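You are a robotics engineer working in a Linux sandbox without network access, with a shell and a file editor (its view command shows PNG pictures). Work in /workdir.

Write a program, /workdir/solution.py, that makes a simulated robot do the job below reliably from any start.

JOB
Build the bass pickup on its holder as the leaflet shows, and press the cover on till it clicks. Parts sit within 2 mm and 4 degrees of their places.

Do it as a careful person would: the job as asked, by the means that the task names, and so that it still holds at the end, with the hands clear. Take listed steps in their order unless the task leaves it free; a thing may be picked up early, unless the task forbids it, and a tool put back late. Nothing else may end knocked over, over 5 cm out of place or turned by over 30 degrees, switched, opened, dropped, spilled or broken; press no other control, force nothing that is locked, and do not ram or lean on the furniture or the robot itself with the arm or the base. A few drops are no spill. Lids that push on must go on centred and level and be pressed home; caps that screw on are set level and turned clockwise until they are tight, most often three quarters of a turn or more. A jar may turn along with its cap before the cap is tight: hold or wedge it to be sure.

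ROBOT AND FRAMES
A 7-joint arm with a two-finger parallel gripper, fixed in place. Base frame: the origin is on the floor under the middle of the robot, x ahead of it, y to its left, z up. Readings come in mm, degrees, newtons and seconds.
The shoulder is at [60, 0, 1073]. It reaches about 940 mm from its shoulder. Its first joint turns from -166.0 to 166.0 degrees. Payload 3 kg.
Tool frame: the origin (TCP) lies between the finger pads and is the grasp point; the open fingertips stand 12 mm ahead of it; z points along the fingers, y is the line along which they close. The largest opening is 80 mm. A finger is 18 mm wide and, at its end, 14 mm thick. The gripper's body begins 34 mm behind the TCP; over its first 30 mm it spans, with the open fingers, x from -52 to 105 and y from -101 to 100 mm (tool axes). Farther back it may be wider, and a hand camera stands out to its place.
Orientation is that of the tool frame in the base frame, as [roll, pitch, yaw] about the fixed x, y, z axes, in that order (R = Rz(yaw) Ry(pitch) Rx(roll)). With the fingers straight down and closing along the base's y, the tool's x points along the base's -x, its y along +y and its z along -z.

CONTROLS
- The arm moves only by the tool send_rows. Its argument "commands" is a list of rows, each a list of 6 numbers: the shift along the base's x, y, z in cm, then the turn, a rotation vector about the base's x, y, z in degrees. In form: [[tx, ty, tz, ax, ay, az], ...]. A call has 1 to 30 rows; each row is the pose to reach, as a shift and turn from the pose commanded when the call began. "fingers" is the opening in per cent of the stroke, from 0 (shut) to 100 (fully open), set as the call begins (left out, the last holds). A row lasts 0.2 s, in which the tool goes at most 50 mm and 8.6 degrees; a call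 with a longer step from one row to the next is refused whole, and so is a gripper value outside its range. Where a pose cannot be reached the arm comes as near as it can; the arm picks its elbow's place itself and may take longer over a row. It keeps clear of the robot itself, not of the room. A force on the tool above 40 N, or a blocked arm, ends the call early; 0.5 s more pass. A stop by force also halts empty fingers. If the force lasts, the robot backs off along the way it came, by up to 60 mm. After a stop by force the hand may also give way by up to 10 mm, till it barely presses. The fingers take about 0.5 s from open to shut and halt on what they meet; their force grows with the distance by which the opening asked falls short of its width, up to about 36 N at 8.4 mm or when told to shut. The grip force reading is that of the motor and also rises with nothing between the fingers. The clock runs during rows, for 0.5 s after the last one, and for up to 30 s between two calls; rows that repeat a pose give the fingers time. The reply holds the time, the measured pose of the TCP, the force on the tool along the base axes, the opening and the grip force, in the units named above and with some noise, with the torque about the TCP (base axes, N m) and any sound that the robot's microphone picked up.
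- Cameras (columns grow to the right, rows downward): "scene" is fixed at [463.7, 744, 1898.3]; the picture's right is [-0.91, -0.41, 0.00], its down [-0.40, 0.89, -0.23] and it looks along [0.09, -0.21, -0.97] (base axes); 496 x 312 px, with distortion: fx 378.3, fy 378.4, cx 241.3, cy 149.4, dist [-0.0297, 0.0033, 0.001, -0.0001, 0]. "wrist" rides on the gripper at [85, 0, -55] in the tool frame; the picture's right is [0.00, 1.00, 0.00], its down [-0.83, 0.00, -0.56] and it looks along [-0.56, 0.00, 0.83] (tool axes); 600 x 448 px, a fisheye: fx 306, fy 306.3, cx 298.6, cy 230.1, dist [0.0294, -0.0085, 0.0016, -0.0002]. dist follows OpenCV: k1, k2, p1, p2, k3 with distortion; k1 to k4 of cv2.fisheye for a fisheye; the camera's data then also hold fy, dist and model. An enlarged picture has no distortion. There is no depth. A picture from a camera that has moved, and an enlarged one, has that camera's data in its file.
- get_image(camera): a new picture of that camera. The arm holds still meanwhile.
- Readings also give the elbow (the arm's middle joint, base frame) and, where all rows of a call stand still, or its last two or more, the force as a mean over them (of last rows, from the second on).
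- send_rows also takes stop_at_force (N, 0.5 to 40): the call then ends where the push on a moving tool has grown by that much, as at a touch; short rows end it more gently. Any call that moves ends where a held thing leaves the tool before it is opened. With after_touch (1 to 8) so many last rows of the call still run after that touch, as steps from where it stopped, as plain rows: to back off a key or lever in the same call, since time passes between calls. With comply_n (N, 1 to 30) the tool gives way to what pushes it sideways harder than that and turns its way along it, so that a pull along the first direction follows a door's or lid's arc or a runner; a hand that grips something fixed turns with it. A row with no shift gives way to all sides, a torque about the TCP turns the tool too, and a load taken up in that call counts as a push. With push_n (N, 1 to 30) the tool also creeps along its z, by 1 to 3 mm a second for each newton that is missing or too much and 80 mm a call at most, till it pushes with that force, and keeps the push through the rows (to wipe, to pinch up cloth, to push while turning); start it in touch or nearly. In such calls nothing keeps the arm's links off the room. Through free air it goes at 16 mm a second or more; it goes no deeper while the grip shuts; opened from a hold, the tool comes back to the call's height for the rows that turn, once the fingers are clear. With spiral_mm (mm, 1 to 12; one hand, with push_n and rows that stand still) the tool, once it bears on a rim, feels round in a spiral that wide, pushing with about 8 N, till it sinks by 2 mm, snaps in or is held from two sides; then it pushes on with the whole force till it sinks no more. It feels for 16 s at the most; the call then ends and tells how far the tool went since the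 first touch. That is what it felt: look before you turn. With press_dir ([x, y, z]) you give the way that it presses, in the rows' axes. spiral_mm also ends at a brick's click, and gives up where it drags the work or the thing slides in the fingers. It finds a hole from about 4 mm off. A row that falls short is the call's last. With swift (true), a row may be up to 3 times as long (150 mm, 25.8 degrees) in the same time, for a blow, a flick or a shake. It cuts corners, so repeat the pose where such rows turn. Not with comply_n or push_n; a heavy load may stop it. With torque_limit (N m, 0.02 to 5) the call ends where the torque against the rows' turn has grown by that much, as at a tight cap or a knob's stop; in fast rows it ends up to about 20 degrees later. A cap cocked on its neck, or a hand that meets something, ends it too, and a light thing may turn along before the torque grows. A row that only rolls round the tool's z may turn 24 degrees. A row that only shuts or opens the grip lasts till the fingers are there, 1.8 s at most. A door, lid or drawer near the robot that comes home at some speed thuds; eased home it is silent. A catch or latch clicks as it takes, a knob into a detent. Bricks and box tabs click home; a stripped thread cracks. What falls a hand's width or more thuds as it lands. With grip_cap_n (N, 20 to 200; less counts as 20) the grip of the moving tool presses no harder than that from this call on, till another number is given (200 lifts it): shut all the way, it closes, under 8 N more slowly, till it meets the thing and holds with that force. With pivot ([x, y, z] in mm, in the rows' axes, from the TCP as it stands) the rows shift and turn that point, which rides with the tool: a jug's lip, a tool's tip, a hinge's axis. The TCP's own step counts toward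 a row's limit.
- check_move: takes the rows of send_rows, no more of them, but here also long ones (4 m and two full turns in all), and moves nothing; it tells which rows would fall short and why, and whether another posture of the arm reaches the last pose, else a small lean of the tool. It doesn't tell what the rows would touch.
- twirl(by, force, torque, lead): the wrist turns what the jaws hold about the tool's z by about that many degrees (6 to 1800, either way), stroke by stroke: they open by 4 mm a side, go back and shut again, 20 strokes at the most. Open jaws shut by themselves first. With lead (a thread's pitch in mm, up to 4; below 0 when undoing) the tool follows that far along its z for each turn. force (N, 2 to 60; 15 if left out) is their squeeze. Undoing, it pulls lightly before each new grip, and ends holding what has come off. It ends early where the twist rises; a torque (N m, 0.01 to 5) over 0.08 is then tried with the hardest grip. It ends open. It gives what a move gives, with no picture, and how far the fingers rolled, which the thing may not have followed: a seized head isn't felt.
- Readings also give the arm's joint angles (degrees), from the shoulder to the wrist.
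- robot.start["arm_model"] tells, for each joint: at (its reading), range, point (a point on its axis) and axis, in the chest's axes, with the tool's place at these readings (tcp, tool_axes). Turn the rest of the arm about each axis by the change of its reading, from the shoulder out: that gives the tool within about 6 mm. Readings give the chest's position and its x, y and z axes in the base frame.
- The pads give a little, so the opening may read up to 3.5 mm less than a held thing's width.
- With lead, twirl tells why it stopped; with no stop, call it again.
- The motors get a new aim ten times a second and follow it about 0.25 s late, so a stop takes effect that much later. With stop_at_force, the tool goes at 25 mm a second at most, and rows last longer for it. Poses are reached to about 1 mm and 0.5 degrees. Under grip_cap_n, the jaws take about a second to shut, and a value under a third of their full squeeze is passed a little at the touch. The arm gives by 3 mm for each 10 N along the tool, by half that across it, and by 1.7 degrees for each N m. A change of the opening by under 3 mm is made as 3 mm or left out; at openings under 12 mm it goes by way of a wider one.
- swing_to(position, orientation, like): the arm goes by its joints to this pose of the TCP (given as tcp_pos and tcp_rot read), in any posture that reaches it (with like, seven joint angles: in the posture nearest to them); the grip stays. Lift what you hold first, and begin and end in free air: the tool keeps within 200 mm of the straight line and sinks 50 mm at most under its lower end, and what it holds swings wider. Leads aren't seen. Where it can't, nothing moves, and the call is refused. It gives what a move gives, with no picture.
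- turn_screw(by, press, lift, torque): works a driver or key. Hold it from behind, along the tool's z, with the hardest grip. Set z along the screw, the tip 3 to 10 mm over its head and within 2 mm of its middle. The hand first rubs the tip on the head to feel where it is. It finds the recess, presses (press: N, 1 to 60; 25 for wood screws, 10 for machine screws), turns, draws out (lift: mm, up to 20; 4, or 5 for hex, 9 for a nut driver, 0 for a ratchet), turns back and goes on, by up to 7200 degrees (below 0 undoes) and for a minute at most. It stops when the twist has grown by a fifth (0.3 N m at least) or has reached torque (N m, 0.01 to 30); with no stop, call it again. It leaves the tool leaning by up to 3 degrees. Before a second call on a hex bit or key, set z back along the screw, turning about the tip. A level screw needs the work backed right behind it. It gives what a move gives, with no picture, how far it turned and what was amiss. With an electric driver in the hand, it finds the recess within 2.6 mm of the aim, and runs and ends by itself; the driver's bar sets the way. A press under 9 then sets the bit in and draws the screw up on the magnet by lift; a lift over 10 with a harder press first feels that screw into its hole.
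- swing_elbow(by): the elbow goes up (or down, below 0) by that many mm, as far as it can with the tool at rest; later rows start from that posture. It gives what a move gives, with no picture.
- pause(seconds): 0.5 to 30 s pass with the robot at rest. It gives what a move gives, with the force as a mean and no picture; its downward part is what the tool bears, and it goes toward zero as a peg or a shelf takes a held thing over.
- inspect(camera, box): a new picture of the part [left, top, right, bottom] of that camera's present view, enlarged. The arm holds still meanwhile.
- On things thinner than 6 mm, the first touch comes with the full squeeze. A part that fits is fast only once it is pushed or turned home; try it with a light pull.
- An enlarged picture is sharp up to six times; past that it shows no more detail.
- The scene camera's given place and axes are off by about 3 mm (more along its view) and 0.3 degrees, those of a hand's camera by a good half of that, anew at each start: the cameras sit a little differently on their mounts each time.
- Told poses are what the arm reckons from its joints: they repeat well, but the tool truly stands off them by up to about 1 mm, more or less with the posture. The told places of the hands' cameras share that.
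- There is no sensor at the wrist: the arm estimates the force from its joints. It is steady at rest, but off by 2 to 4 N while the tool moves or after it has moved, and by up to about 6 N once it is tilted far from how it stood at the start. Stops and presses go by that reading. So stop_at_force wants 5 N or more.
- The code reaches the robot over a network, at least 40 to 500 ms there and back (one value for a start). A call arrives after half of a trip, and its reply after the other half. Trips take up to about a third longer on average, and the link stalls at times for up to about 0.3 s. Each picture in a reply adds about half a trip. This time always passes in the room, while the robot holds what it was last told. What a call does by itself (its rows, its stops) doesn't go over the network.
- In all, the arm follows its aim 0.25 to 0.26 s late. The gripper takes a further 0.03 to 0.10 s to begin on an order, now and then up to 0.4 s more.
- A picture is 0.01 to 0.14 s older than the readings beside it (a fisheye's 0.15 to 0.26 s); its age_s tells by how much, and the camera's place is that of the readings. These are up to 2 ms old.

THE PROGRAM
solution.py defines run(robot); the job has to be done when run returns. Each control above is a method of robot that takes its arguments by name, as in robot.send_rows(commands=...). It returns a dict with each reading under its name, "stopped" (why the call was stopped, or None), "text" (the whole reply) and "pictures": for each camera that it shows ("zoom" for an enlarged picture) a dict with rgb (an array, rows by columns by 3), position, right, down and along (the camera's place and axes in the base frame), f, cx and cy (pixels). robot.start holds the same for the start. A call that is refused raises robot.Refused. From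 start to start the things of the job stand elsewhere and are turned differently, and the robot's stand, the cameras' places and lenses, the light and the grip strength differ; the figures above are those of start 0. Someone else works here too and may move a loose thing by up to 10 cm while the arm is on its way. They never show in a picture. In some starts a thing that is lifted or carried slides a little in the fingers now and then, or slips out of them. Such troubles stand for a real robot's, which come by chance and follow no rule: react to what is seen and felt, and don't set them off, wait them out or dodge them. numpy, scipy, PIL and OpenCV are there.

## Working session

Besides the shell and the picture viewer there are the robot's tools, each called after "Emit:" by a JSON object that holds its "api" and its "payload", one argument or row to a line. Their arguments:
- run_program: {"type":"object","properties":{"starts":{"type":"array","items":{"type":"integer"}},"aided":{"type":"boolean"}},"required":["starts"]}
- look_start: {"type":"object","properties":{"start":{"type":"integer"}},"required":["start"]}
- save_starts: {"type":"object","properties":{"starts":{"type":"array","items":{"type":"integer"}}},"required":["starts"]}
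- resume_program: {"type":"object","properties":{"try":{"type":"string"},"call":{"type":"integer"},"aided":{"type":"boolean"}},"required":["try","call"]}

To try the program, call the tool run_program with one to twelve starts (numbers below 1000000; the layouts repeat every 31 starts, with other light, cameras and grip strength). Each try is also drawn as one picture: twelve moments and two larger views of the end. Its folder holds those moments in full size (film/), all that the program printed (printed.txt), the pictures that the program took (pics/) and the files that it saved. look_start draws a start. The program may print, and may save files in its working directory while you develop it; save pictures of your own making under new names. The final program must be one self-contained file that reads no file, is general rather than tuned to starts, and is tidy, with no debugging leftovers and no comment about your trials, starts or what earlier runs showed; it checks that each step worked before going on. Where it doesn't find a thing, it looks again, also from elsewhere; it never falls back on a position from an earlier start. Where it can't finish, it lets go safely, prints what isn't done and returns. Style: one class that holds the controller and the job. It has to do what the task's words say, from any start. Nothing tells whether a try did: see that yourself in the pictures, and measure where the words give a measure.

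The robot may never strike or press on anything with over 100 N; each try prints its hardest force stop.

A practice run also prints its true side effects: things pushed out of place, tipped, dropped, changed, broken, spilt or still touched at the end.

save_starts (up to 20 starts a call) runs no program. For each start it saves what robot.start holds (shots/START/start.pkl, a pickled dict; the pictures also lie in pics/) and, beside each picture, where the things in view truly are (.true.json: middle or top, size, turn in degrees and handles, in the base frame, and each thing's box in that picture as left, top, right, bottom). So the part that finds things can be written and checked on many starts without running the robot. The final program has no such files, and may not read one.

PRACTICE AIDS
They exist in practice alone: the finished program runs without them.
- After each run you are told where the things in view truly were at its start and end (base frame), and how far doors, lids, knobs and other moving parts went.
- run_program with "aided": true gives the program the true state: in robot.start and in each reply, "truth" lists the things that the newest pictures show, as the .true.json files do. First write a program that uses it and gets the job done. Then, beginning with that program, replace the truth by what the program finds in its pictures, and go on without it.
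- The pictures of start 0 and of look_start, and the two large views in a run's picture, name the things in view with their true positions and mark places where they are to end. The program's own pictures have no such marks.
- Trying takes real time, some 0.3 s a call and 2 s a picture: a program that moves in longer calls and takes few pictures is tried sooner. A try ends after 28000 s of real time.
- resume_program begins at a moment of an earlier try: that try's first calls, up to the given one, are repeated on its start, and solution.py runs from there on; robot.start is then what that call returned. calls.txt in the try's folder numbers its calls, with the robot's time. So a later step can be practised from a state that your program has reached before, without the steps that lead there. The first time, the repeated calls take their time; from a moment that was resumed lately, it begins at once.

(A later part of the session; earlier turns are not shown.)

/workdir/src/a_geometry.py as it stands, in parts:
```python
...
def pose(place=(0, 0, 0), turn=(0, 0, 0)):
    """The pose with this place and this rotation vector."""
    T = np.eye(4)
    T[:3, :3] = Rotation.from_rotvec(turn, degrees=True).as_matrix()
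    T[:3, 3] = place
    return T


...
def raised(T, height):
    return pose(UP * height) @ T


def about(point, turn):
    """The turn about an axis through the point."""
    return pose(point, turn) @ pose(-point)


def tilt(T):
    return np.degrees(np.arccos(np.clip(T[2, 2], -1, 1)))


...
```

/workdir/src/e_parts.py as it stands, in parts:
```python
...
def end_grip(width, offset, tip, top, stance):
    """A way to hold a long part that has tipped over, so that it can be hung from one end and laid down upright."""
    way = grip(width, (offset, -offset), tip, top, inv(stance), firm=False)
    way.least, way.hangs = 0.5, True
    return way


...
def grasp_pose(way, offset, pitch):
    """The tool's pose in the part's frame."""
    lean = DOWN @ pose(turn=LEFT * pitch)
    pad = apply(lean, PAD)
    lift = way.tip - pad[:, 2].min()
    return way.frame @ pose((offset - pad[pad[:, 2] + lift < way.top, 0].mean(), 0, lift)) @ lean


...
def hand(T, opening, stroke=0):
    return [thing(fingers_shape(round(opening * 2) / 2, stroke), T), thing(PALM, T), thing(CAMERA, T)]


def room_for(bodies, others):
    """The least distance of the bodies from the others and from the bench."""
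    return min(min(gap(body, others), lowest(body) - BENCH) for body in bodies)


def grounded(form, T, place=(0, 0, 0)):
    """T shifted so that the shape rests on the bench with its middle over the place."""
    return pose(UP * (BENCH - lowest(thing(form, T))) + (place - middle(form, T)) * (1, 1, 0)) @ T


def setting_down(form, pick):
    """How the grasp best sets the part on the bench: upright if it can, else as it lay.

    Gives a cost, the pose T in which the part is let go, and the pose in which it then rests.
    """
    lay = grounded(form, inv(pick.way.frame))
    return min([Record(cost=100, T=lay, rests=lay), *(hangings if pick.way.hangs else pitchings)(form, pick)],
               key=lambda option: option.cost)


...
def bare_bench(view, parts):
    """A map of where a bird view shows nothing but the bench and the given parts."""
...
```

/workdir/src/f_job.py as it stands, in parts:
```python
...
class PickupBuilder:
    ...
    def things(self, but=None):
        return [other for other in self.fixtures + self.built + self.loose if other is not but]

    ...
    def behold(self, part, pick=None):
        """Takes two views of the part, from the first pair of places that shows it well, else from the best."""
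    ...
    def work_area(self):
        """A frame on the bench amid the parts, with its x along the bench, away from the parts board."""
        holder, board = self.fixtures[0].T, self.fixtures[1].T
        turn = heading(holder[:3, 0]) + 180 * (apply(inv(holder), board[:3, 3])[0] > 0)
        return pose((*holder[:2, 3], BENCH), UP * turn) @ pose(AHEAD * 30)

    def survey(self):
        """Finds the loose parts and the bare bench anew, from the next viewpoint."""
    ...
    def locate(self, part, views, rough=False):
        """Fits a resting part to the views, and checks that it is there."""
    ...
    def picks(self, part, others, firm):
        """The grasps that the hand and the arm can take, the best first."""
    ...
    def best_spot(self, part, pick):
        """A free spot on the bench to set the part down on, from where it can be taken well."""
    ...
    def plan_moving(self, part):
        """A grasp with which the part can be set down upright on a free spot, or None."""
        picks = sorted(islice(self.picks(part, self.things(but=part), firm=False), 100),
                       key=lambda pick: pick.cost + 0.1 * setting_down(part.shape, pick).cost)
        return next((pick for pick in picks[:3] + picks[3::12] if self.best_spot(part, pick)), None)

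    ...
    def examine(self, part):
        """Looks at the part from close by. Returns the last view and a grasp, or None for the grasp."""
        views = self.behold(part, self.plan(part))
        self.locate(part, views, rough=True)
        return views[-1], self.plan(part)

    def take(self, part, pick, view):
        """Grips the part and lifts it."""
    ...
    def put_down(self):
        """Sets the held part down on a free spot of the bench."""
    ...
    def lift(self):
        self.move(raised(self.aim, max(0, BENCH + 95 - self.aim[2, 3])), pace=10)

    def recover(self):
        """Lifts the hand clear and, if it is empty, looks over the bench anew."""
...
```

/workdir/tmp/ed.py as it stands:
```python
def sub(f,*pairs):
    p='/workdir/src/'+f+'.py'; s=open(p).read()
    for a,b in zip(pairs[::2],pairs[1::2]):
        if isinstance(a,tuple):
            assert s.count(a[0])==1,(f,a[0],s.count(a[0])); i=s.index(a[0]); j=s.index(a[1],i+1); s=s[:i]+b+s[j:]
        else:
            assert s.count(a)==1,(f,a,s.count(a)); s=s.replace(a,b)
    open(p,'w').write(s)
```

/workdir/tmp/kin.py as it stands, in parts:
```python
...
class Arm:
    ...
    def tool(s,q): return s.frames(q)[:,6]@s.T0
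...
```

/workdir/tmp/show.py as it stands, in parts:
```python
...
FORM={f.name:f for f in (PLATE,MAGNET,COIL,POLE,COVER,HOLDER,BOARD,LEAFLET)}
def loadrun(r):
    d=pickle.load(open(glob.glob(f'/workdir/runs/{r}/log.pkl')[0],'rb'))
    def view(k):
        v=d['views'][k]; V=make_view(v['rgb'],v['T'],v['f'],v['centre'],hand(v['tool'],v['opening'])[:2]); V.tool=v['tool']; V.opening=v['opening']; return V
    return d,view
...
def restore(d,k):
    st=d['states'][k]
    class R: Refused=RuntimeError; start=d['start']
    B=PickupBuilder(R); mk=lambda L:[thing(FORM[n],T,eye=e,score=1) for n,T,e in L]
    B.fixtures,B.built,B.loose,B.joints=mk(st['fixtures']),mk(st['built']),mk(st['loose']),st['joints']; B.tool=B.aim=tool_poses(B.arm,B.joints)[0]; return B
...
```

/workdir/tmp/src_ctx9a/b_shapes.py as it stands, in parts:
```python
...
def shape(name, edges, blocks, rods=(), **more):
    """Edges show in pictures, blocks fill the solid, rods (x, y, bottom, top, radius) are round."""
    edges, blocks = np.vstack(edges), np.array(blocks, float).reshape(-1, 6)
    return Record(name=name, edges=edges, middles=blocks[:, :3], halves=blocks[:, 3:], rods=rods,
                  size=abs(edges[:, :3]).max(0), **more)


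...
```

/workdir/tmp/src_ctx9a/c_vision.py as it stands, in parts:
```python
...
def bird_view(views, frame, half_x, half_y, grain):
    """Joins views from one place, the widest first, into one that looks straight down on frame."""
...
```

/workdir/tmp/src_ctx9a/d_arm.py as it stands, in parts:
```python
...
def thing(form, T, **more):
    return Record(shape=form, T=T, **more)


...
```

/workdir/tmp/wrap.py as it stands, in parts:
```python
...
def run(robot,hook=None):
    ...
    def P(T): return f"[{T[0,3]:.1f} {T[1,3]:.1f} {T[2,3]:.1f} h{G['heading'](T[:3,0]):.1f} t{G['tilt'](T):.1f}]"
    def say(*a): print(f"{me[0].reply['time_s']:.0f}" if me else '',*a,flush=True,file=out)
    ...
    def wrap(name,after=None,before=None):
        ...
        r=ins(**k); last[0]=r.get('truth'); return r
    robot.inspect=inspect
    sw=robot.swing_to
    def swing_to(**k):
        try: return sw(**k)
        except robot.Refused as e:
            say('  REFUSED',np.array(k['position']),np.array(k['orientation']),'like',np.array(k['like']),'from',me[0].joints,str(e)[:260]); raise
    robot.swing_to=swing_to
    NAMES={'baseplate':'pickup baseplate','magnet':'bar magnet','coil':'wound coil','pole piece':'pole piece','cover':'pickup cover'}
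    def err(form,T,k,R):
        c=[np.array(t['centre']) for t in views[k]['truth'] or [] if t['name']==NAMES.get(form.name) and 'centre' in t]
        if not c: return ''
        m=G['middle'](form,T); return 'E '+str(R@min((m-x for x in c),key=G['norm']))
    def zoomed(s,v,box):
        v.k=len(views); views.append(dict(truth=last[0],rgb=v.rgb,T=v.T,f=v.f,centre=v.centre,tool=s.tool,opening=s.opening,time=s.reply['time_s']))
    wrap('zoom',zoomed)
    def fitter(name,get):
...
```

```bash
cd /workdir/tmp; python - <<'E'
from ed import sub
sub('e_parts',
'''    if abs(roll) < 5 or way.firm and form is PLATE or not way.firm and not way.hangs:
''','''    if abs(roll) < 5 or way.width > 40 or form is PLATE and not way.hangs:
''')
E
cat > tipper.py <<'E'
# dev hook: tips parts over before the job
import numpy as np
def make(plan,stop_after=None):
  def hook(G,B,wrap,say,P):
    globals().update({k:v for k,v in G.items() if not k.startswith('__')})
    def tip(s,form,stance):
        kind=KINDS[form.name]; old=kind.grips,G['hangings']
        def hang(form,pick):
            flat,end=grounded(form,stance),-np.sign(pick.grasp[0,3])
            for slant in range(45,80,5):
                T=about(np.array([end*form.size[0],0,BENCH]),LEFT*end*slant)@flat
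                if room_for(hand(T@pick.grasp,80),[])>6 and tilt(T@pick.grasp)>110:
                    yield Record(cost=0.5*slant+0.6*max(0,136-tilt(T@pick.grasp)),T=T,rests=flat)
        part=max((p for p in s.loose if p.shape is form),key=lambda p:p.score)
        view,_=s.examine(part)
        if form is PLATE and (tilt(part.T)>3 or part.T[2,3]>903):
            s.take(part,s.plan_moving(part),view); s.put_down(); view,_=s.examine(part)
        kind.grips=[{'baseplate':end_grip(33,40,0.2,2,np.eye(4)),'coil':end_grip(25,30,0.8,13.8,np.eye(4)),'cover':end_grip(30.8,32,6,23,np.eye(4))}[form.name]]
        G['hangings']=hang; s.grasp_cost=lambda *a:0
        try:
            pick=next((p for p in sorted(s.picks(part,s.things(but=part),False),key=lambda p:p.cost+.1*G['setting_down'](form,p).cost) if G['setting_down'](form,p).cost<100 and s.best_spot(part,p)),None)
            if not pick: G['print']('cannot tip',form.name); return
            s.take(part,pick,view); s.put_down(); s.fallen.add(form.name)
        finally:
            kind.grips,G['hangings']=old; del s.grasp_cost
        s.lift(); return part
    build=B.build
    def new_build(s):
        s.recover(); done=[]
        for form,stance in plan(G,s):
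            try: done.append(tip(s,form,stance))
            except InterruptedError as e: G['print']('tip failed',e); s.recover()
        say('TIPPED')
        if stop_after=='look':
            for part in done:
                if part: s.behold(part); say('beheld',part.shape.name,P(part.T))
            s.survey(); s.clicked=True
        s.mishap='tipped'; build(s)
    B.build=new_build
  return hook
E
cat > ../solution.py <<'E'
import sys
sys.path.insert(0, '/workdir/tmp')
import wrap, tipper
def plan(G,s):
    odd=int(s.robot.start['tcp_pos'][0]*10)%2
    return [(G['COVER'],G['COVER_ON_TOP'] if s.fixtures[0].T[0,3]>540 else G['COVER_ON_SIDE'][0]),(G['COIL'],G['COIL_ON_SIDE']),(G['PLATE'],G['PLATE_ON_POSTS'][0])]
def run(robot): wrap.run(robot,tipper.make(plan,'look'))
E
python - <<'E'
import re
p='/workdir/tmp/show.py'; s=open(p).read()
s=s.replace("thing(FORM[n],T,eye=e,score=1)","thing(FORM[n],T,eye=e,score=1,searches=n in KINDS and KINDS[n].searches)"); open(p,'w').write(s)
E
python -c "
from show import *
d,view=loadrun('037_start217'); B=restore(d,0)
v=[view(3+j) for j in range(4)]; bird=bird_view(v,B.work_area(),330,180,0.5); B.bare=Record(view=bird,mask=bare_bench(bird,B.loose))
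for form,st in ((COVER,COVER_ON_TOP),(COVER,COVER_ON_SIDE[1]),(COIL,COIL_ON_SIDE),(PLATE,PLATE_ON_POSTS[1])):
    part=[p for p in B.loose if p.shape is form][0]; old=part.T
    part.T=grounded(form,pose(turn=UP*30)@st,np.array([690,470,0])); others=B.loose; B.loose=[part]
    t=time.time(); pick=B.plan_moving(part)
    if pick:
        s=setting_down(form,pick); pl=B.best_spot(part,pick)
        print(form.name,'pick tilt',180-tilt(pick.tool),'cost',pick.cost,s.cost,'slant',tilt(s.T),'tool',180-tilt(s.T@pick.grasp),pl.tool[:3,3],pl.posture.round(),time.time()-t)
    else: print(form.name,None)
    part.T=old; B.loose=others
"
```

```text
cover pick tilt 9.999999999999972 cost 3.0436123044212504 100 slant 180.0 tool 9.999999999999972 [522.32553609 601.19461035 919.345797  ] [ 72.  67. -55.  43.  52.  95.  18.] 2.6860485076904297
cover pick tilt 32.0 cost 4.277908572522154 38.229908285219224 slant 50.00000000000001 tool 66.04984714203204 [683.7097129  488.99831829 973.78050447] [  62.   49.  -20.   70.  -57.   66. -116.] 1.8426334857940674
coil pick tilt 36.0 cost 3.684875790549981 37.83051992436774 slant 55.00000000000001 tool 61.21753320727957 [682.69933977 519.36512995 965.23854198] [ 93.  73. -68.  87.  71.   9.  40.] 4.7427167892456055
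baseplate pick tilt 9.999999999999972 cost 2.9616954740712718 100 slant 138.0 tool 9.999999999999943 [500.60988709 588.28022542 916.37274166] [ 74.  54. -40.  60.  36.  85.  18.] 2.1390013694763184
```

```bash
cd /workdir/tmp; cat > t22.py <<'E'
from show import *
for form in (COVER,COIL,PLATE):
  for way in KINDS[form.name].grips:
    if way.hangs:
      print(form.name,way.width)
      for pitch in PITCHES:
        pick=Record(grasp=grasp_pose(way,way.offsets[0],pitch),way=way); s=setting_down(form,pick); lay=grounded(form,inv(way.frame))
        print('  p',pitch,'room',round(room_for(hand(raised(lay@pick.grasp,2.5),way.width+10,10),[]),1),'cost',round(s.cost),'slant',round(tilt(s.T)),'tool',round(180-tilt(s.T@pick.grasp)),'z',round((s.T@pick.grasp)[2,3]))
E
python t22.py | grep -v "cost 100"
```

```text
cover 23.4
  p -32 room 11.5 cost 38 slant 50 tool 66 z 974
  p -27 room 11.5 cost 42 slant 55 tool 68 z 977
cover 30.8
coil 13.8
  p -32 room 10.5 cost 41 slant 60 tool 63 z 968
  p -27 room 10.5 cost 44 slant 60 tool 67 z 968
baseplate 11.5
  p -32 room 5.5 cost 53 slant 75 tool 70 z 1012
```

```bash
cd /workdir/tmp; sed -i 's/way.offsets\[0\]/way.offsets[1]/' t22.py; python t22.py | grep -v "cost 100"
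```

```text
cover 23.4
  p 28 room 11.5 cost 42 slant 55 tool 67 z 977
  p 36 room 11.5 cost 37 slant 50 tool 63 z 974
  p 43 room 11.5 cost 34 slant 50 tool 59 z 974
  p 48 room 11.5 cost 31 slant 45 tool 58 z 970
  p 55 room 6.0 cost 29 slant 45 tool 55 z 970
cover 30.8
  p 43 room 8.5 cost 48 slant 75 tool 62 z 978
  p 48 room 8.5 cost 45 slant 75 tool 57 z 978
  p 55 room 3.0 cost 41 slant 75 tool 50 z 979
coil 13.8
  p 36 room 10.5 cost 38 slant 55 tool 61 z 965
  p 43 room 10.5 cost 35 slant 55 tool 56 z 965
  p 48 room 10.5 cost 32 slant 50 tool 55 z 962
  p 55 room 5.0 cost 29 slant 50 tool 51 z 962
baseplate 11.5
  p 36 room 5.5 cost 50 slant 70 tool 70 z 1009
  p 43 room 5.5 cost 46 slant 70 tool 63 z 1009
  p 48 room 5.5 cost 43 slant 75 tool 54 z 1012
  p 55 room 0.0 cost 39 slant 75 tool 47 z 1012
```

```bash
cd /workdir/tmp; cat > t23.py <<'E'
from show import *
d,view=loadrun('037_start217'); B=restore(d,0)
v=[view(3+j) for j in range(4)]; bird=bird_view(v,B.work_area(),330,180,0.5); B.bare=Record(view=bird,mask=bare_bench(bird,B.loose))
form,st=COVER,COVER_ON_TOP
part=[p for p in B.loose if p.shape is form][0]
part.T=grounded(form,pose(turn=UP*30)@st,np.array([690,470,0])); B.loose=[part]
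for pick in B.picks(part,B.things(but=part),False):
    s=setting_down(form,pick)
    if s.cost<100:
        print(round(180-tilt(pick.tool)),pick.grasp[0,3].round(),pick.cost,s.cost,pick.posture.round())
        pl=B.best_spot(part,pick); print(pl and pl.posture.round())
print([ (round(180-tilt(p.tool)),round(p.grasp[0,3])) for p in B.picks(part,B.things(but=part),False)])
E
python t23.py
```

```text
[(10, 32), (0, 32), (20, 31), (10, -32), (20, -31), (28, 31), (10, -32), (27, -31), (10, 32), (0, -32), (36, 30), (32, -30), (20, -33), (43, 30), (20, 33), (27, 33), (28, -33), (32, 34), (36, -34)]
```

```bash
cd /workdir/tmp; python - <<'E'
p='/workdir/tmp/tipper.py'; s=open(p).read()
a=s.index("        G['hangings']=hang;"); b=s.index("        s.lift(); return part")
s=s[:a]+'''        G['hangings']=hang; sd=G['setting_down']
        s.grasp_cost=lambda part,T: 0 if tilt(T)>45 else next((p.cost for p in s.picks(thing(form,T),s.things(but=part),False) if sd(form,p).cost<100),12)
        try:
            for k in range(3):
                pick=s.plan_moving(part)
                if not pick: G['print']('cannot tip',form.name); return
                s.take(part,pick,view); s.put_down(); s.fallen.add(form.name)
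                if tilt(part.T)>45: break
                views=s.behold(part); s.locate(part,views,True); view=views[-1]
        finally:
            kind.grips,G['hangings']=old; del s.grasp_cost
'''+s[b:]
open(p,'w').write(s)
E
```

```text
(no output)
```

Emit:
{"api": "run_program", "payload": {
  "starts": [218,220,227],
  "aided": true
}}

```text
start 218: the program ran to its end; ended at 366 s after 180 calls; force stops 0; side effects: none; picture: runs/042_start218/film.png
truly, at the start (base frame, mm): pickup baseplate middle [640.0, 168.0, 925.0], turned -4.0 degrees; bar magnet middle [718.0, 121.0, 903.0], turned 47.0 degrees; wound coil middle [762.0, 94.0, 907.0], turned -104.0 degrees; pole piece middle [593.0, -8.0, 909.0], turned -99.0 degrees; pole piece middle [602.0, 47.0, 909.0], turned 61.0 degrees; pole piece middle [619.0, 25.0, 909.0], turned 66.0 degrees; pole piece middle [679.0, -14.0, 909.0], turned -52.0 degrees; pickup cover middle [779.0, -94.0, 912.0], turned 146.0 degrees; leaflet middle [542.0, -162.0, 1033.0], turned 138.0 degrees
truly, at the end (base frame, mm): pickup baseplate middle [805.0, -150.0, 908.0], turned -147.0 degrees; bar magnet middle [718.0, 121.0, 903.0], turned 47.0 degrees; wound coil middle [802.0, -36.0, 912.0], turned -123.0 degrees; pole piece middle [593.0, -8.0, 909.0], turned -99.0 degrees; pole piece middle [602.0, 47.0, 909.0], turned 61.0 degrees; pole piece middle [619.0, 25.0, 909.0], turned 66.0 degrees; pickup cover middle [713.0, -86.0, 912.0], turned 179.0 degrees; fret spacing card middle [954.0, -246.0, 902.0], turned 73.0 degrees; blue bar clamp pad middle [858.0, 74.0, 747.0], slid to -0.0 (shut 0.0, open 25.0); blue bar clamp middle [919.0, 14.0, 734.0], turned 135.0 degrees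; outer handscrew handle middle [826.0, -369.0, 926.0], turned to -0.0 degrees (shut 0.0, open 360.0); blue bar clamp jaw middle [831.0, 102.0, 734.0], slid to 0.0 (shut 0.0, open 420.0); blue pencil middle [998.0, -356.0, 906.0], turned 63.0 degrees; blue masking tape roll middle [898.0, -405.0, 971.0], turned 135.0 degrees; blue bar clamp handle middle [790.0, 142.0, 747.0], turned to -0.0 degrees (shut 0.0, open 360.0); leaflet middle [542.0, -162.0, 1033.0], turned 138.0 degrees
truly, parts that move: outer handscrew handle turns from 0 (shut) to 360 (open) degrees: -0 at the start, -0 to -0 on the way, -0 at the end; blue bar clamp pad slides from 0 (shut) to 25 (open) mm: -0 at the start, -0 to -0 on the way, -0 at the end; blue bar clamp handle turns from 0 (shut) to 360 (open) degrees: -0 at the start, -0 to -0 on the way, -0 at the end; blue bar clamp jaw slides from 0 (shut) to 420 (open) mm: 0 at the start, 0 to 0 on the way, 0 at the end; handscrew jaw turns from -12 (shut) to 38 (open) degrees: -0 at the start, -0 to -0 on the way, -0 at the end; grey bar clamp pad slides from 0 (shut) to 25 (open) mm: 0 at the start, 0 to 0 on the way, 0 at the end; grey bar clamp handle turns from 0 (shut) to 360 (open) degrees: 0 at the start, 0 to 0 on the way, 0 at the end; grey bar clamp jaw slides from 0 (shut) to 420 (open) mm: 0 at the start, 0 to 0 on the way, 0 at the end
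84 put_down cover
147 put_down cover
153 tip failed the part slipped out of the fingers
226 put_down coil
279 put_down baseplate
328 tip failed the arm was stopped: stopped in row 2: the held thing left the tool; the commanded pose is now the measured on
345 The pickup is built, and its cover has clicked home.
345 put_down baseplate
366 built 0 real 620s cpu 168s views 36

start 220: the program ran to its end; ended at 378 s after 178 calls; force stops 0; side effects: none; picture: runs/042_start220/film.png
truly, at the start (base frame, mm): pickup baseplate middle [311.0, 563.0, 919.0], turned 24.0 degrees; bar magnet middle [492.0, 537.0, 903.0], turned -176.0 degrees; wound coil middle [622.0, 491.0, 907.0], turned -22.0 degrees; pole piece middle [616.0, 403.0, 909.0], turned -10.0 degrees; pole piece middle [558.0, 438.0, 909.0], turned -63.0 degrees; pole piece middle [413.0, 328.0, 909.0], turned 110.0 degrees; pole piece middle [472.0, 343.0, 909.0], turned 115.0 degrees; pickup cover middle [723.0, 366.0, 912.0], turned 172.0 degrees; pickup parts board middle [326.0, 468.0, 908.0], turned -174.0 degrees; leaflet middle [455.0, 208.0, 1033.0], turned 180.0 degrees
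truly, at the end (base frame, mm): pickup baseplate middle [561.0, 495.0, 908.0], turned 108.0 degrees; bar magnet middle [492.0, 537.0, 903.0], turned -176.0 degrees; wound coil middle [709.0, 456.0, 912.0], turned -113.0 degrees; pole piece middle [616.0, 403.0, 909.0], turned -10.0 degrees; pole piece middle [558.0, 438.0, 909.0], turned -63.0 degrees; pole piece middle [413.0, 328.0, 909.0], turned 110.0 degrees; pole piece middle [472.0, 343.0, 909.0], turned 115.0 degrees; pickup cover middle [749.0, 432.0, 912.0], turned -121.0 degrees; pickup parts board middle [326.0, 468.0, 908.0], turned -174.0 degrees; leaflet middle [455.0, 208.0, 1033.0], turned 180.0 degrees
truly, parts that move: outer handscrew handle turns from 0 (shut) to 360 (open) degrees: -0 at the start, -0 to -0 on the way, -0 at the end; handscrew jaw turns from -12 (shut) to 38 (open) degrees: -0 at the start, -0 to -0 on the way, -0 at the end; inner handscrew handle turns from 0 (shut) to 360 (open) degrees: -0 at the start, -0 to -0 on the way, -0 at the end; blue bar clamp pad slides from 0 (shut) to 25 (open) mm: -0 at the start, -0 to -0 on the way, -0 at the end; blue bar clamp jaw slides from 0 (shut) to 420 (open) mm: 0 at the start, 0 to 0 on the way, 0 at the end; blue bar clamp handle turns from 0 (shut) to 360 (open) degrees: -0 at the start, -0 to -0 on the way, -0 at the end; grey bar clamp pad slides from 0 (shut) to 25 (open) mm: 0 at the start, 0 to 0 on the way, 0 at the end; grey bar clamp handle turns from 0 (shut) to 360 (open) degrees: 0 at the start, 0 to 0 on the way, 0 at the end
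87 put_down cover
151 put_down cover
155 tip failed the arm cannot take the planned posture
206 put_down coil
266 put_down baseplate
320 put_down baseplate
367 The pickup is built, and its cover has clicked home.
378 built 0 real 630s cpu 158s views 34

start 227: the program ran to its end; ended at 304 s after 157 calls; force stops 0; side effects: none; picture: runs/042_start227/film.png
truly, at the start (base frame, mm): pickup baseplate middle [571.0, 236.0, 908.0], turned -168.0 degrees; bar magnet middle [415.0, 173.0, 919.0], turned 52.0 degrees; wound coil middle [476.0, 573.0, 907.0], turned 87.0 degrees; pole piece middle [579.0, 370.0, 909.0], turned -158.0 degrees; pole piece middle [605.0, 335.0, 909.0], turned -73.0 degrees; pole piece middle [490.0, 484.0, 909.0], turned -7.0 degrees; pole piece middle [568.0, 340.0, 909.0], turned -104.0 degrees; pickup cover middle [402.0, 343.0, 912.0], turned 72.0 degrees; pickup parts board middle [488.0, 165.0, 908.0], turned -90.0 degrees; leaflet middle [742.0, 305.0, 1033.0], turned -90.0 degrees
truly, at the end (base frame, mm): pickup baseplate middle [572.0, 419.0, 908.0], turned -8.0 degrees; bar magnet middle [415.0, 173.0, 919.0], turned 52.0 degrees; wound coil middle [407.0, 483.0, 912.0], turned -28.0 degrees; pole piece middle [579.0, 370.0, 909.0], turned -158.0 degrees; pole piece middle [605.0, 335.0, 909.0], turned -73.0 degrees; pole piece middle [490.0, 484.0, 909.0], turned -7.0 degrees; pole piece middle [568.0, 340.0, 909.0], turned -104.0 degrees; pickup cover middle [385.0, 374.0, 915.0], turned 71.0 degrees; fret spacing card middle [499.0, 698.0, 902.0], turned -152.0 degrees
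truly, parts that move: blue bar clamp pad slides from 0 (shut) to 25 (open) mm: -0 at the start, -0 to -0 on the way, -0 at the end; blue bar clamp handle turns from 0 (shut) to 360 (open) degrees: -0 at the start, -0 to -0 on the way, -0 at the end; blue bar clamp jaw slides from 0 (shut) to 420 (open) mm: 0 at the start, 0 to 0 on the way, 0 at the end; outer handscrew handle turns from 0 (shut) to 360 (open) degrees: -0 at the start, -0 to -0 on the way, -0 at the end; grey bar clamp pad slides from 0 (shut) to 25 (open) mm: 0 at the start, 0 to 0 on the way, 0 at the end; grey bar clamp handle turns from 0 (shut) to 360 (open) degrees: 0 at the start, 0 to 0 on the way, 0 at the end; handscrew jaw turns from -12 (shut) to 38 (open) degrees: -0 at the start, -0 to -0 on the way, -0 at the end; inner handscrew handle turns from 0 (shut) to 360 (open) degrees: -0 at the start, -0 to -0 on the way, -0 at the end
73 put_down cover
142 put_down coil
201 put_down baseplate
253 put_down baseplate
257 tip failed the part slipped out of the fingers
293 The pickup is built, and its cover has clicked home.
304 built 0 real 529s cpu 142s views 34
```

```bash
cd /workdir; ls; ls tmp | head -80; wc -l src/*.py; ls runs | tail -12; cat solution.py | head -30
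```

```text
pics
runs
shots
solution.py
src
start0
tmp
__pycache__
a.png
all.py
b.png
ba.pkl
ba.py
c.png
cand.pkl
d.png
data.py
dev.py
ed.py
fing.py
fing2.py
fix.pkl
kin.py
leaf.py
leaf2.py
loose0.pkl
loose1.pkl
loose10.pkl
loose11.pkl
loose12.pkl
loose14.pkl
loose15.pkl
loose16.pkl
loose17.pkl
loose18.pkl
loose19.pkl
loose2.pkl
loose20.pkl
loose21.pkl
loose22.pkl
loose23.pkl
loose24.pkl
loose25.pkl
loose26.pkl
loose27.pkl
loose28.pkl
loose29.pkl
loose3.pkl
loose30.pkl
loose4.pkl
loose5.pkl
loose6.pkl
loose7.pkl
loose8.pkl
loose9.pkl
m1.py
m_scene0.png
m_scene1.png
m_scene2.png
m_scene3.png
m_wrist0.png
m_wrist1.png
mk.py
mont.py
ortho.py
ov.py
poles.pkl
s1.txt
s2.txt
show.py
solution_038.py
solution_wrap.py
src_ctx3
src_ctx4
src_ctx5
src_ctx6
src_ctx7
src_ctx8
src_ctx9a
st1.py
st2.py
sv.py
sv2.py
sv3.py
sv4.py
t1.py
t10.py
   73 src/a_geometry.py
  166 src/b_shapes.py
  224 src/c_vision.py
  124 src/d_arm.py
  331 src/e_parts.py
  694 src/f_job.py
 1612 total
038_start235
038_start236
038_start237
038_start238
038_start239
038_start240
039_start237
040_start237
041_start237
042_start218
042_start220
042_start227
import sys
sys.path.insert(0, '/workdir/tmp')
import wrap, tipper
def plan(G,s):
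    odd=int(s.robot.start['tcp_pos'][0]*10)%2
    return [(G['COVER'],G['COVER_ON_TOP'] if s.fixtures[0].T[0,3]>540 else G['COVER_ON_SIDE'][0]),(G['COIL'],G['COIL_ON_SIDE']),(G['PLATE'],G['PLATE_ON_POSTS'][0])]
def run(robot): wrap.run(robot,tipper.make(plan,'look'))
```

```bash
cd /workdir; cat src/a_geometry.py src/b_shapes.py
```

```text
"""Builds a bass pickup on its holder: baseplate, magnet, coil, four pole pieces, cover.

Units are mm, degrees and newtons. A pose is a 4 x 4 matrix in the robot's base frame.
"""
import re
from contextlib import suppress
from functools import cache
from heapq import heappop, heappush
from itertools import chain, cycle, islice, product
from types import SimpleNamespace as Record

import cv2
import numpy as np
from numpy.linalg import inv, norm
from scipy.spatial.transform import Rotation

BENCH = 900.0
AHEAD, LEFT, UP = np.eye(3)
SIDES = (1, -1)


# ---------------------------------------------------------------- geometry

def unit(v):
    return v / np.maximum(norm(v, axis=-1, keepdims=True), 1e-12)


def pose(place=(0, 0, 0), turn=(0, 0, 0)):
    """The pose with this place and this rotation vector."""
    T = np.eye(4)
    T[:3, :3] = Rotation.from_rotvec(turn, degrees=True).as_matrix()
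    T[:3, 3] = place
    return T


def apply(T, points):
    return points @ T[:3, :3].T + T[:3, 3]


def nudged(T, step):
    """T shifted by step[:3] and turned about its own origin by step[3:], in base axes."""
    moved = pose(turn=step[3:]) @ T
    moved[:3, 3] = T[:3, 3] + step[:3]
    return moved


def step_between(A, B):
    """The step with which nudged(A, step) is B."""
    turn = Rotation.from_matrix(B[:3, :3] @ A[:3, :3].T).as_rotvec(degrees=True)
    return np.r_[B[:3, 3] - A[:3, 3], turn]


def raised(T, height):
    return pose(UP * height) @ T


def about(point, turn):
    """The turn about an axis through the point."""
    return pose(point, turn) @ pose(-point)


def tilt(T):
    return np.degrees(np.arccos(np.clip(T[2, 2], -1, 1)))


def heading(v):
    return np.degrees(np.arctan2(v[1], v[0]))


def levelled(T):
    return pose(T[:3, 3], UP * heading(T[:3, 0]))


# ---------------------------------------------------------------- shapes
# An edge is a row of sample points: place, direction, and the normals of its two faces.
# A shape has its origin in the middle of its underside and its length along x.

def line(a, b, normal, other_normal, step=2.0):
    a, b = np.array(a, float), np.array(b, float)
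    count = max(2, round(norm(b - a) / step))
    places = a + (np.arange(count)[:, None] + 0.5) / count * (b - a)
    return np.c_[places, np.tile(np.r_[unit(b - a), normal, other_normal], (count, 1))]


def arc(centre, radius, up=1, out=1, span=(0, 360), step=1.5):
    first, last = np.radians(span)
    count = max(2, round((last - first) * radius / step))
    angles = first + (last - first) * (np.arange(count) + 0.5) / count
    spokes = np.c_[np.cos(angles), np.sin(angles), 0 * angles]
    return np.c_[centre + radius * spokes, np.cross(UP, spokes),
                 np.tile(UP * up, (count, 1)), spokes * out]


def rim(centre, hx, hy, radius=0.4, up=1, step=2.0):
    """The edge round a level rectangle with rounded corners."""
    x, y, edges = hx - radius, hy - radius, []
    for s in SIDES:
        if x > 1:
            edges.append(line((-x, s * hy, 0), (x, s * hy, 0), UP * up, LEFT * s, step))
        if y > 1:
            edges.append(line((s * hx, -y, 0), (s * hx, y, 0), UP * up, AHEAD * s, step))
    if radius > 2:
        for k, corner in enumerate([(x, y, 0), (-x, y, 0), (-x, -y, 0), (x, -y, 0)]):
            edges.append(arc(corner, radius, up, span=(90 * k, 90 * k + 90), step=step))
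    return np.vstack(edges) + np.r_[centre, np.zeros(9)]


def block(x, y, hx, hy, bottom, top):
    return x, y, (bottom + top) / 2, hx, hy, (top - bottom) / 2


def shape(name, edges, blocks, rods=(), **more):
    """Edges show in pictures, blocks fill the solid, rods (x, y, bottom, top, radius) are round."""
    edges, blocks = np.vstack(edges), np.array(blocks, float).reshape(-1, 6)
    return Record(name=name, edges=edges, middles=blocks[:, :3], halves=blocks[:, 3:], rods=rods,
                  size=abs(edges[:, :3]).max(0), **more)


def middle(form, T):
    return apply(T, UP * form.size[2] / 2)


def plate_shape():
    edges, blocks = [], [block(0, 0, 44.5, 16.5, 0, 2), block(0, 0, 56.5, 5, 0, 2)]
    for z, up in ((2, 1), (0, -1)):
        body, ears = rim((0, 0, z), 46.4, 16.5, 6.5, up), rim((0, 0, z), 58, 6.5, 5.4, up)
        edges += [body[abs(body[:, 1]) > 7.3], ears[abs(ears[:, 0]) > 47.4]]
    for s in SIDES:
        edges += [arc((s * 52, 0, 2), 2.15, out=-1, step=0.8), arc((s * 39, 0, 16.2), 0.67, step=0.8)]
        blocks.append(block(s * 39, 0, 1.2, 1.2, 2, 15.5))
        for x, y, hx, hy in ((33.35, 0, 0.75, 4), (21.8, 7.7, 5, 0.75), (21.8, -7.7, 5, 0.75)):
            edges.append(rim((s * x, y, 6.1), hx, hy, step=1.2))
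            blocks.append(block(s * x, y, hx, hy, 2, 5.8))
    return shape("baseplate", edges, blocks, [(s * 39, 0, 2, 13, 1.5) for s in SIDES])


def magnet_shape():
    edges = [rim((0, 0, 6), 32, 6.25), rim((0, 0, 0), 32, 6.25, up=-1)]
    edges += [line((32 * s, -6, z), (32 * s, 6, z), UP * up, AHEAD * s, 1)
              for s in SIDES for z, up in ((6, 1), (0, -1))]
    edges += [line((32 * s, 6.25 * t, 0), (32 * s, 6.25 * t, 6), AHEAD * s, LEFT * t, 1.5)
              for s, t in product(SIDES, SIDES)]
    return shape("magnet", edges, [block(0, 0, 32, 6.25, 0, 6)])


def coil_shape():
    edges = [rim((0, 0, z), 43, 12.5, 9.4, up) for z, up in ((13.5, 1), (12.6, -1), (0, -1))]
    edges += [arc((x, 0, 13.5), 5.05, out=-1) for x in POLE_PLACES]
    edges += [arc((s * 39, 0, 13.5), 1.97, out=-1, step=1) for s in SIDES]
    blocks = [block(0, 0, hx, hy, 0, 13.8) for hx, hy in ((34, 12.5), (40, 9.5), (43, 4))]
    return shape("coil", edges, blocks)


def pole_shape():
    edges = []
    for up, end in ((1, 19.05), (-1, 0)):
        face, waist = arc((0, 0, end), 4.05, up, step=0.8), arc((0, 0, end - up * 1.1), 4.74, up, step=0.9)
        face[:, 9:] = 0.85 * face[:, 9:] + 0.53 * face[:, 6:9]
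        waist[:, 6:9] = 0.85 * waist[:, 9:] + 0.53 * waist[:, 6:9]
        edges += [face, waist]
    blocks = [block(0, 0, hx, hy, 0, 19.05) for hx, hy in ((3.7, 2), (2, 3.7))]
    return shape("pole piece", edges, blocks, [(0, 0, 1.1, 18, 4.74)])


def cover_shape():
    edges = [rim((0, 0, 23.4), 45.4, 14.8, 5.95), rim((0, 0, 22.8), 46, 15.4, 6.55),
             rim((0, 0, 0), 46, 15.4, 6.55, up=-1)]
    edges += [arc((x, 0, 23.4), 5.2, out=-1) for x in POLE_PLACES]
    return shape("cover", edges, [block(0, 0, 41, 15.4, 0, 22.8), block(0, 0, 46, 10.5, 0, 22.8)])


def holder_shape():
    edges = [rim((0, 0, 21.3), 70, 36, 1.5, step=3), rim((0, 0, 0), 70, 36, 1.5, up=-1, step=3)]
    blocks = [block(0, 0, 70, 36, -20, 21.3)]
    for s, tab in zip(SIDES, CLAMP_TABS):
        edges += [tab[abs(tab[:, 1]) > 37], arc((s * 52, 0, 29.7), 0.58, step=0.4)]
        blocks += [block(0, s * 47, 11.2, 11.2, -20, 3), block(0, s * 47, 3.5, 3.5, -20, 6),
                   block(s * 52, 0, 1.2, 1.2, 21, 29)]
    return shape("holder", edges, blocks, [(s * 52, 0, 22.5, 26, 1.6) for s in SIDES])


def board_shape():
    slabs = [(0, 45, 105, 9), (67, 36, 32, 17), (-5.5, 40, 5, 17), (-65.5, 40, 5, 17)]
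    edges = [rim((0, y, top), hx, hy, step=3) for y, hx, hy, top in slabs]
    return shape("parts board", edges, [block(0, y, hx, hy, -20, top) for y, hx, hy, top in slabs])


def leaflet_shape():
    """A leaning sheet in its own plane, y up its face: border, grid and the darkest drawings."""
    edges = [rim((0, 155, 0), 210, 152, step=12), rim((151, 68.5, 0), 45, 23.5, step=6)]
    edges += [line((-202, y, 0), (202, y, 0), UP, UP, 16) for y in (143, 276)]
    edges += [line((x, 10, 0), (x, 276, 0), UP, UP, 16) for x in (-101, 0, 101)]
    for centre in ((-151.5, 208, 0), (50.5, 74, 0)):
        corners = np.add(centre, [(-45, 2, 0), (-21, 26, 0), (45, -1, 0), (21, -26, 0)])
        edges += [line(a, b, UP, UP, 6) for a, b in zip(corners, np.roll(corners, 1, 0))]
    return shape("leaflet", edges, [block(0, 155, 211, 153, -8, 0), block(0, 100, 200, 100, -170, 0)])


def solid(name, blocks, step):
    """A shape made of blocks alone."""
    edges = []
    for row in blocks:
        centre, half = np.array(row[:3]), np.array(row[3:])
        for axis, s, t in product(range(3), SIDES, SIDES):
            ends = centre + half * np.roll([(-1, s, t), (1, s, t)], axis, 1)
            edges += [line(*ends, UP, UP, step), np.c_[ends, np.zeros((2, 9))]]
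    return shape(name, edges, blocks)


@cache
def fingers_shape(opening, stroke=0):
    """Both fingers in the tool's frame, with the room they sweep in closing by stroke."""
    steps = ((8.8, -stroke / 2, 14.3, -6, 12), (10, 9, 20, -15, -6), (11, 11, 26, -37, -15))
    return solid("fingers", [block(0, s * (opening + inner + outer) / 2, hx, (outer - inner) / 2, back, front)
                             for s in SIDES for hx, inner, outer, back, front in steps], 4)


def pads_shape(opening):
    """The edges of the finger pads that the wrist camera sees."""
    ends = [((8.8, 9.27, -4.5), (8.8, 9.27, 7)), ((7, 8.25, -5.67), (-7, 8.25, -5.67)),
            ((6.56, 1, 11.2), (6.76, 9, 11.2)), ((-8.7, 0.7, -5.67), (-8.7, 7.5, -5.67)),
            ((8.8, 0.7, -5.67), (8.8, 9, -5.67)), ((8.8, -0.15, -5), (8.8, -0.15, 0)),
            ((-8.7, -0.15, -5), (-8.7, -0.15, 0))]
    edges = [line(*(np.array(pair) + LEFT * opening / 2) * (1, s, 1), AHEAD, AHEAD, 0.6)
             for pair in ends for s in SIDES]
    return shape("pads", edges, [block(0, 0, 0, 0, 0, 0)])


POLE_PLACES = (-28.5, -9.5, 9.5, 28.5)
CLAMP_TABS = [rim((0, s * 47, 3), 11.2, 11.2) for s in SIDES]
PLATE, MAGNET, COIL, POLE, COVER = plate_shape(), magnet_shape(), coil_shape(), pole_shape(), cover_shape()
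HOLDER, BOARD, LEAFLET = holder_shape(), board_shape(), leaflet_shape()
PALM = solid("palm", [block(0, 0, 21, 101, -46, -35), block(0, 0, 31, 103, -105, -46),
                      block(-27, 0, 27, 15, -85, -43)], 12)
CAMERA = solid("camera", [block(83, 0, 15, 14, -80, -51), block(103, 0, 5, 14, -80, -60),
                          block(55, 0, 30, 8, -100, -72)], 12)
LEAN = pose(turn=(60, 0, 0))
```

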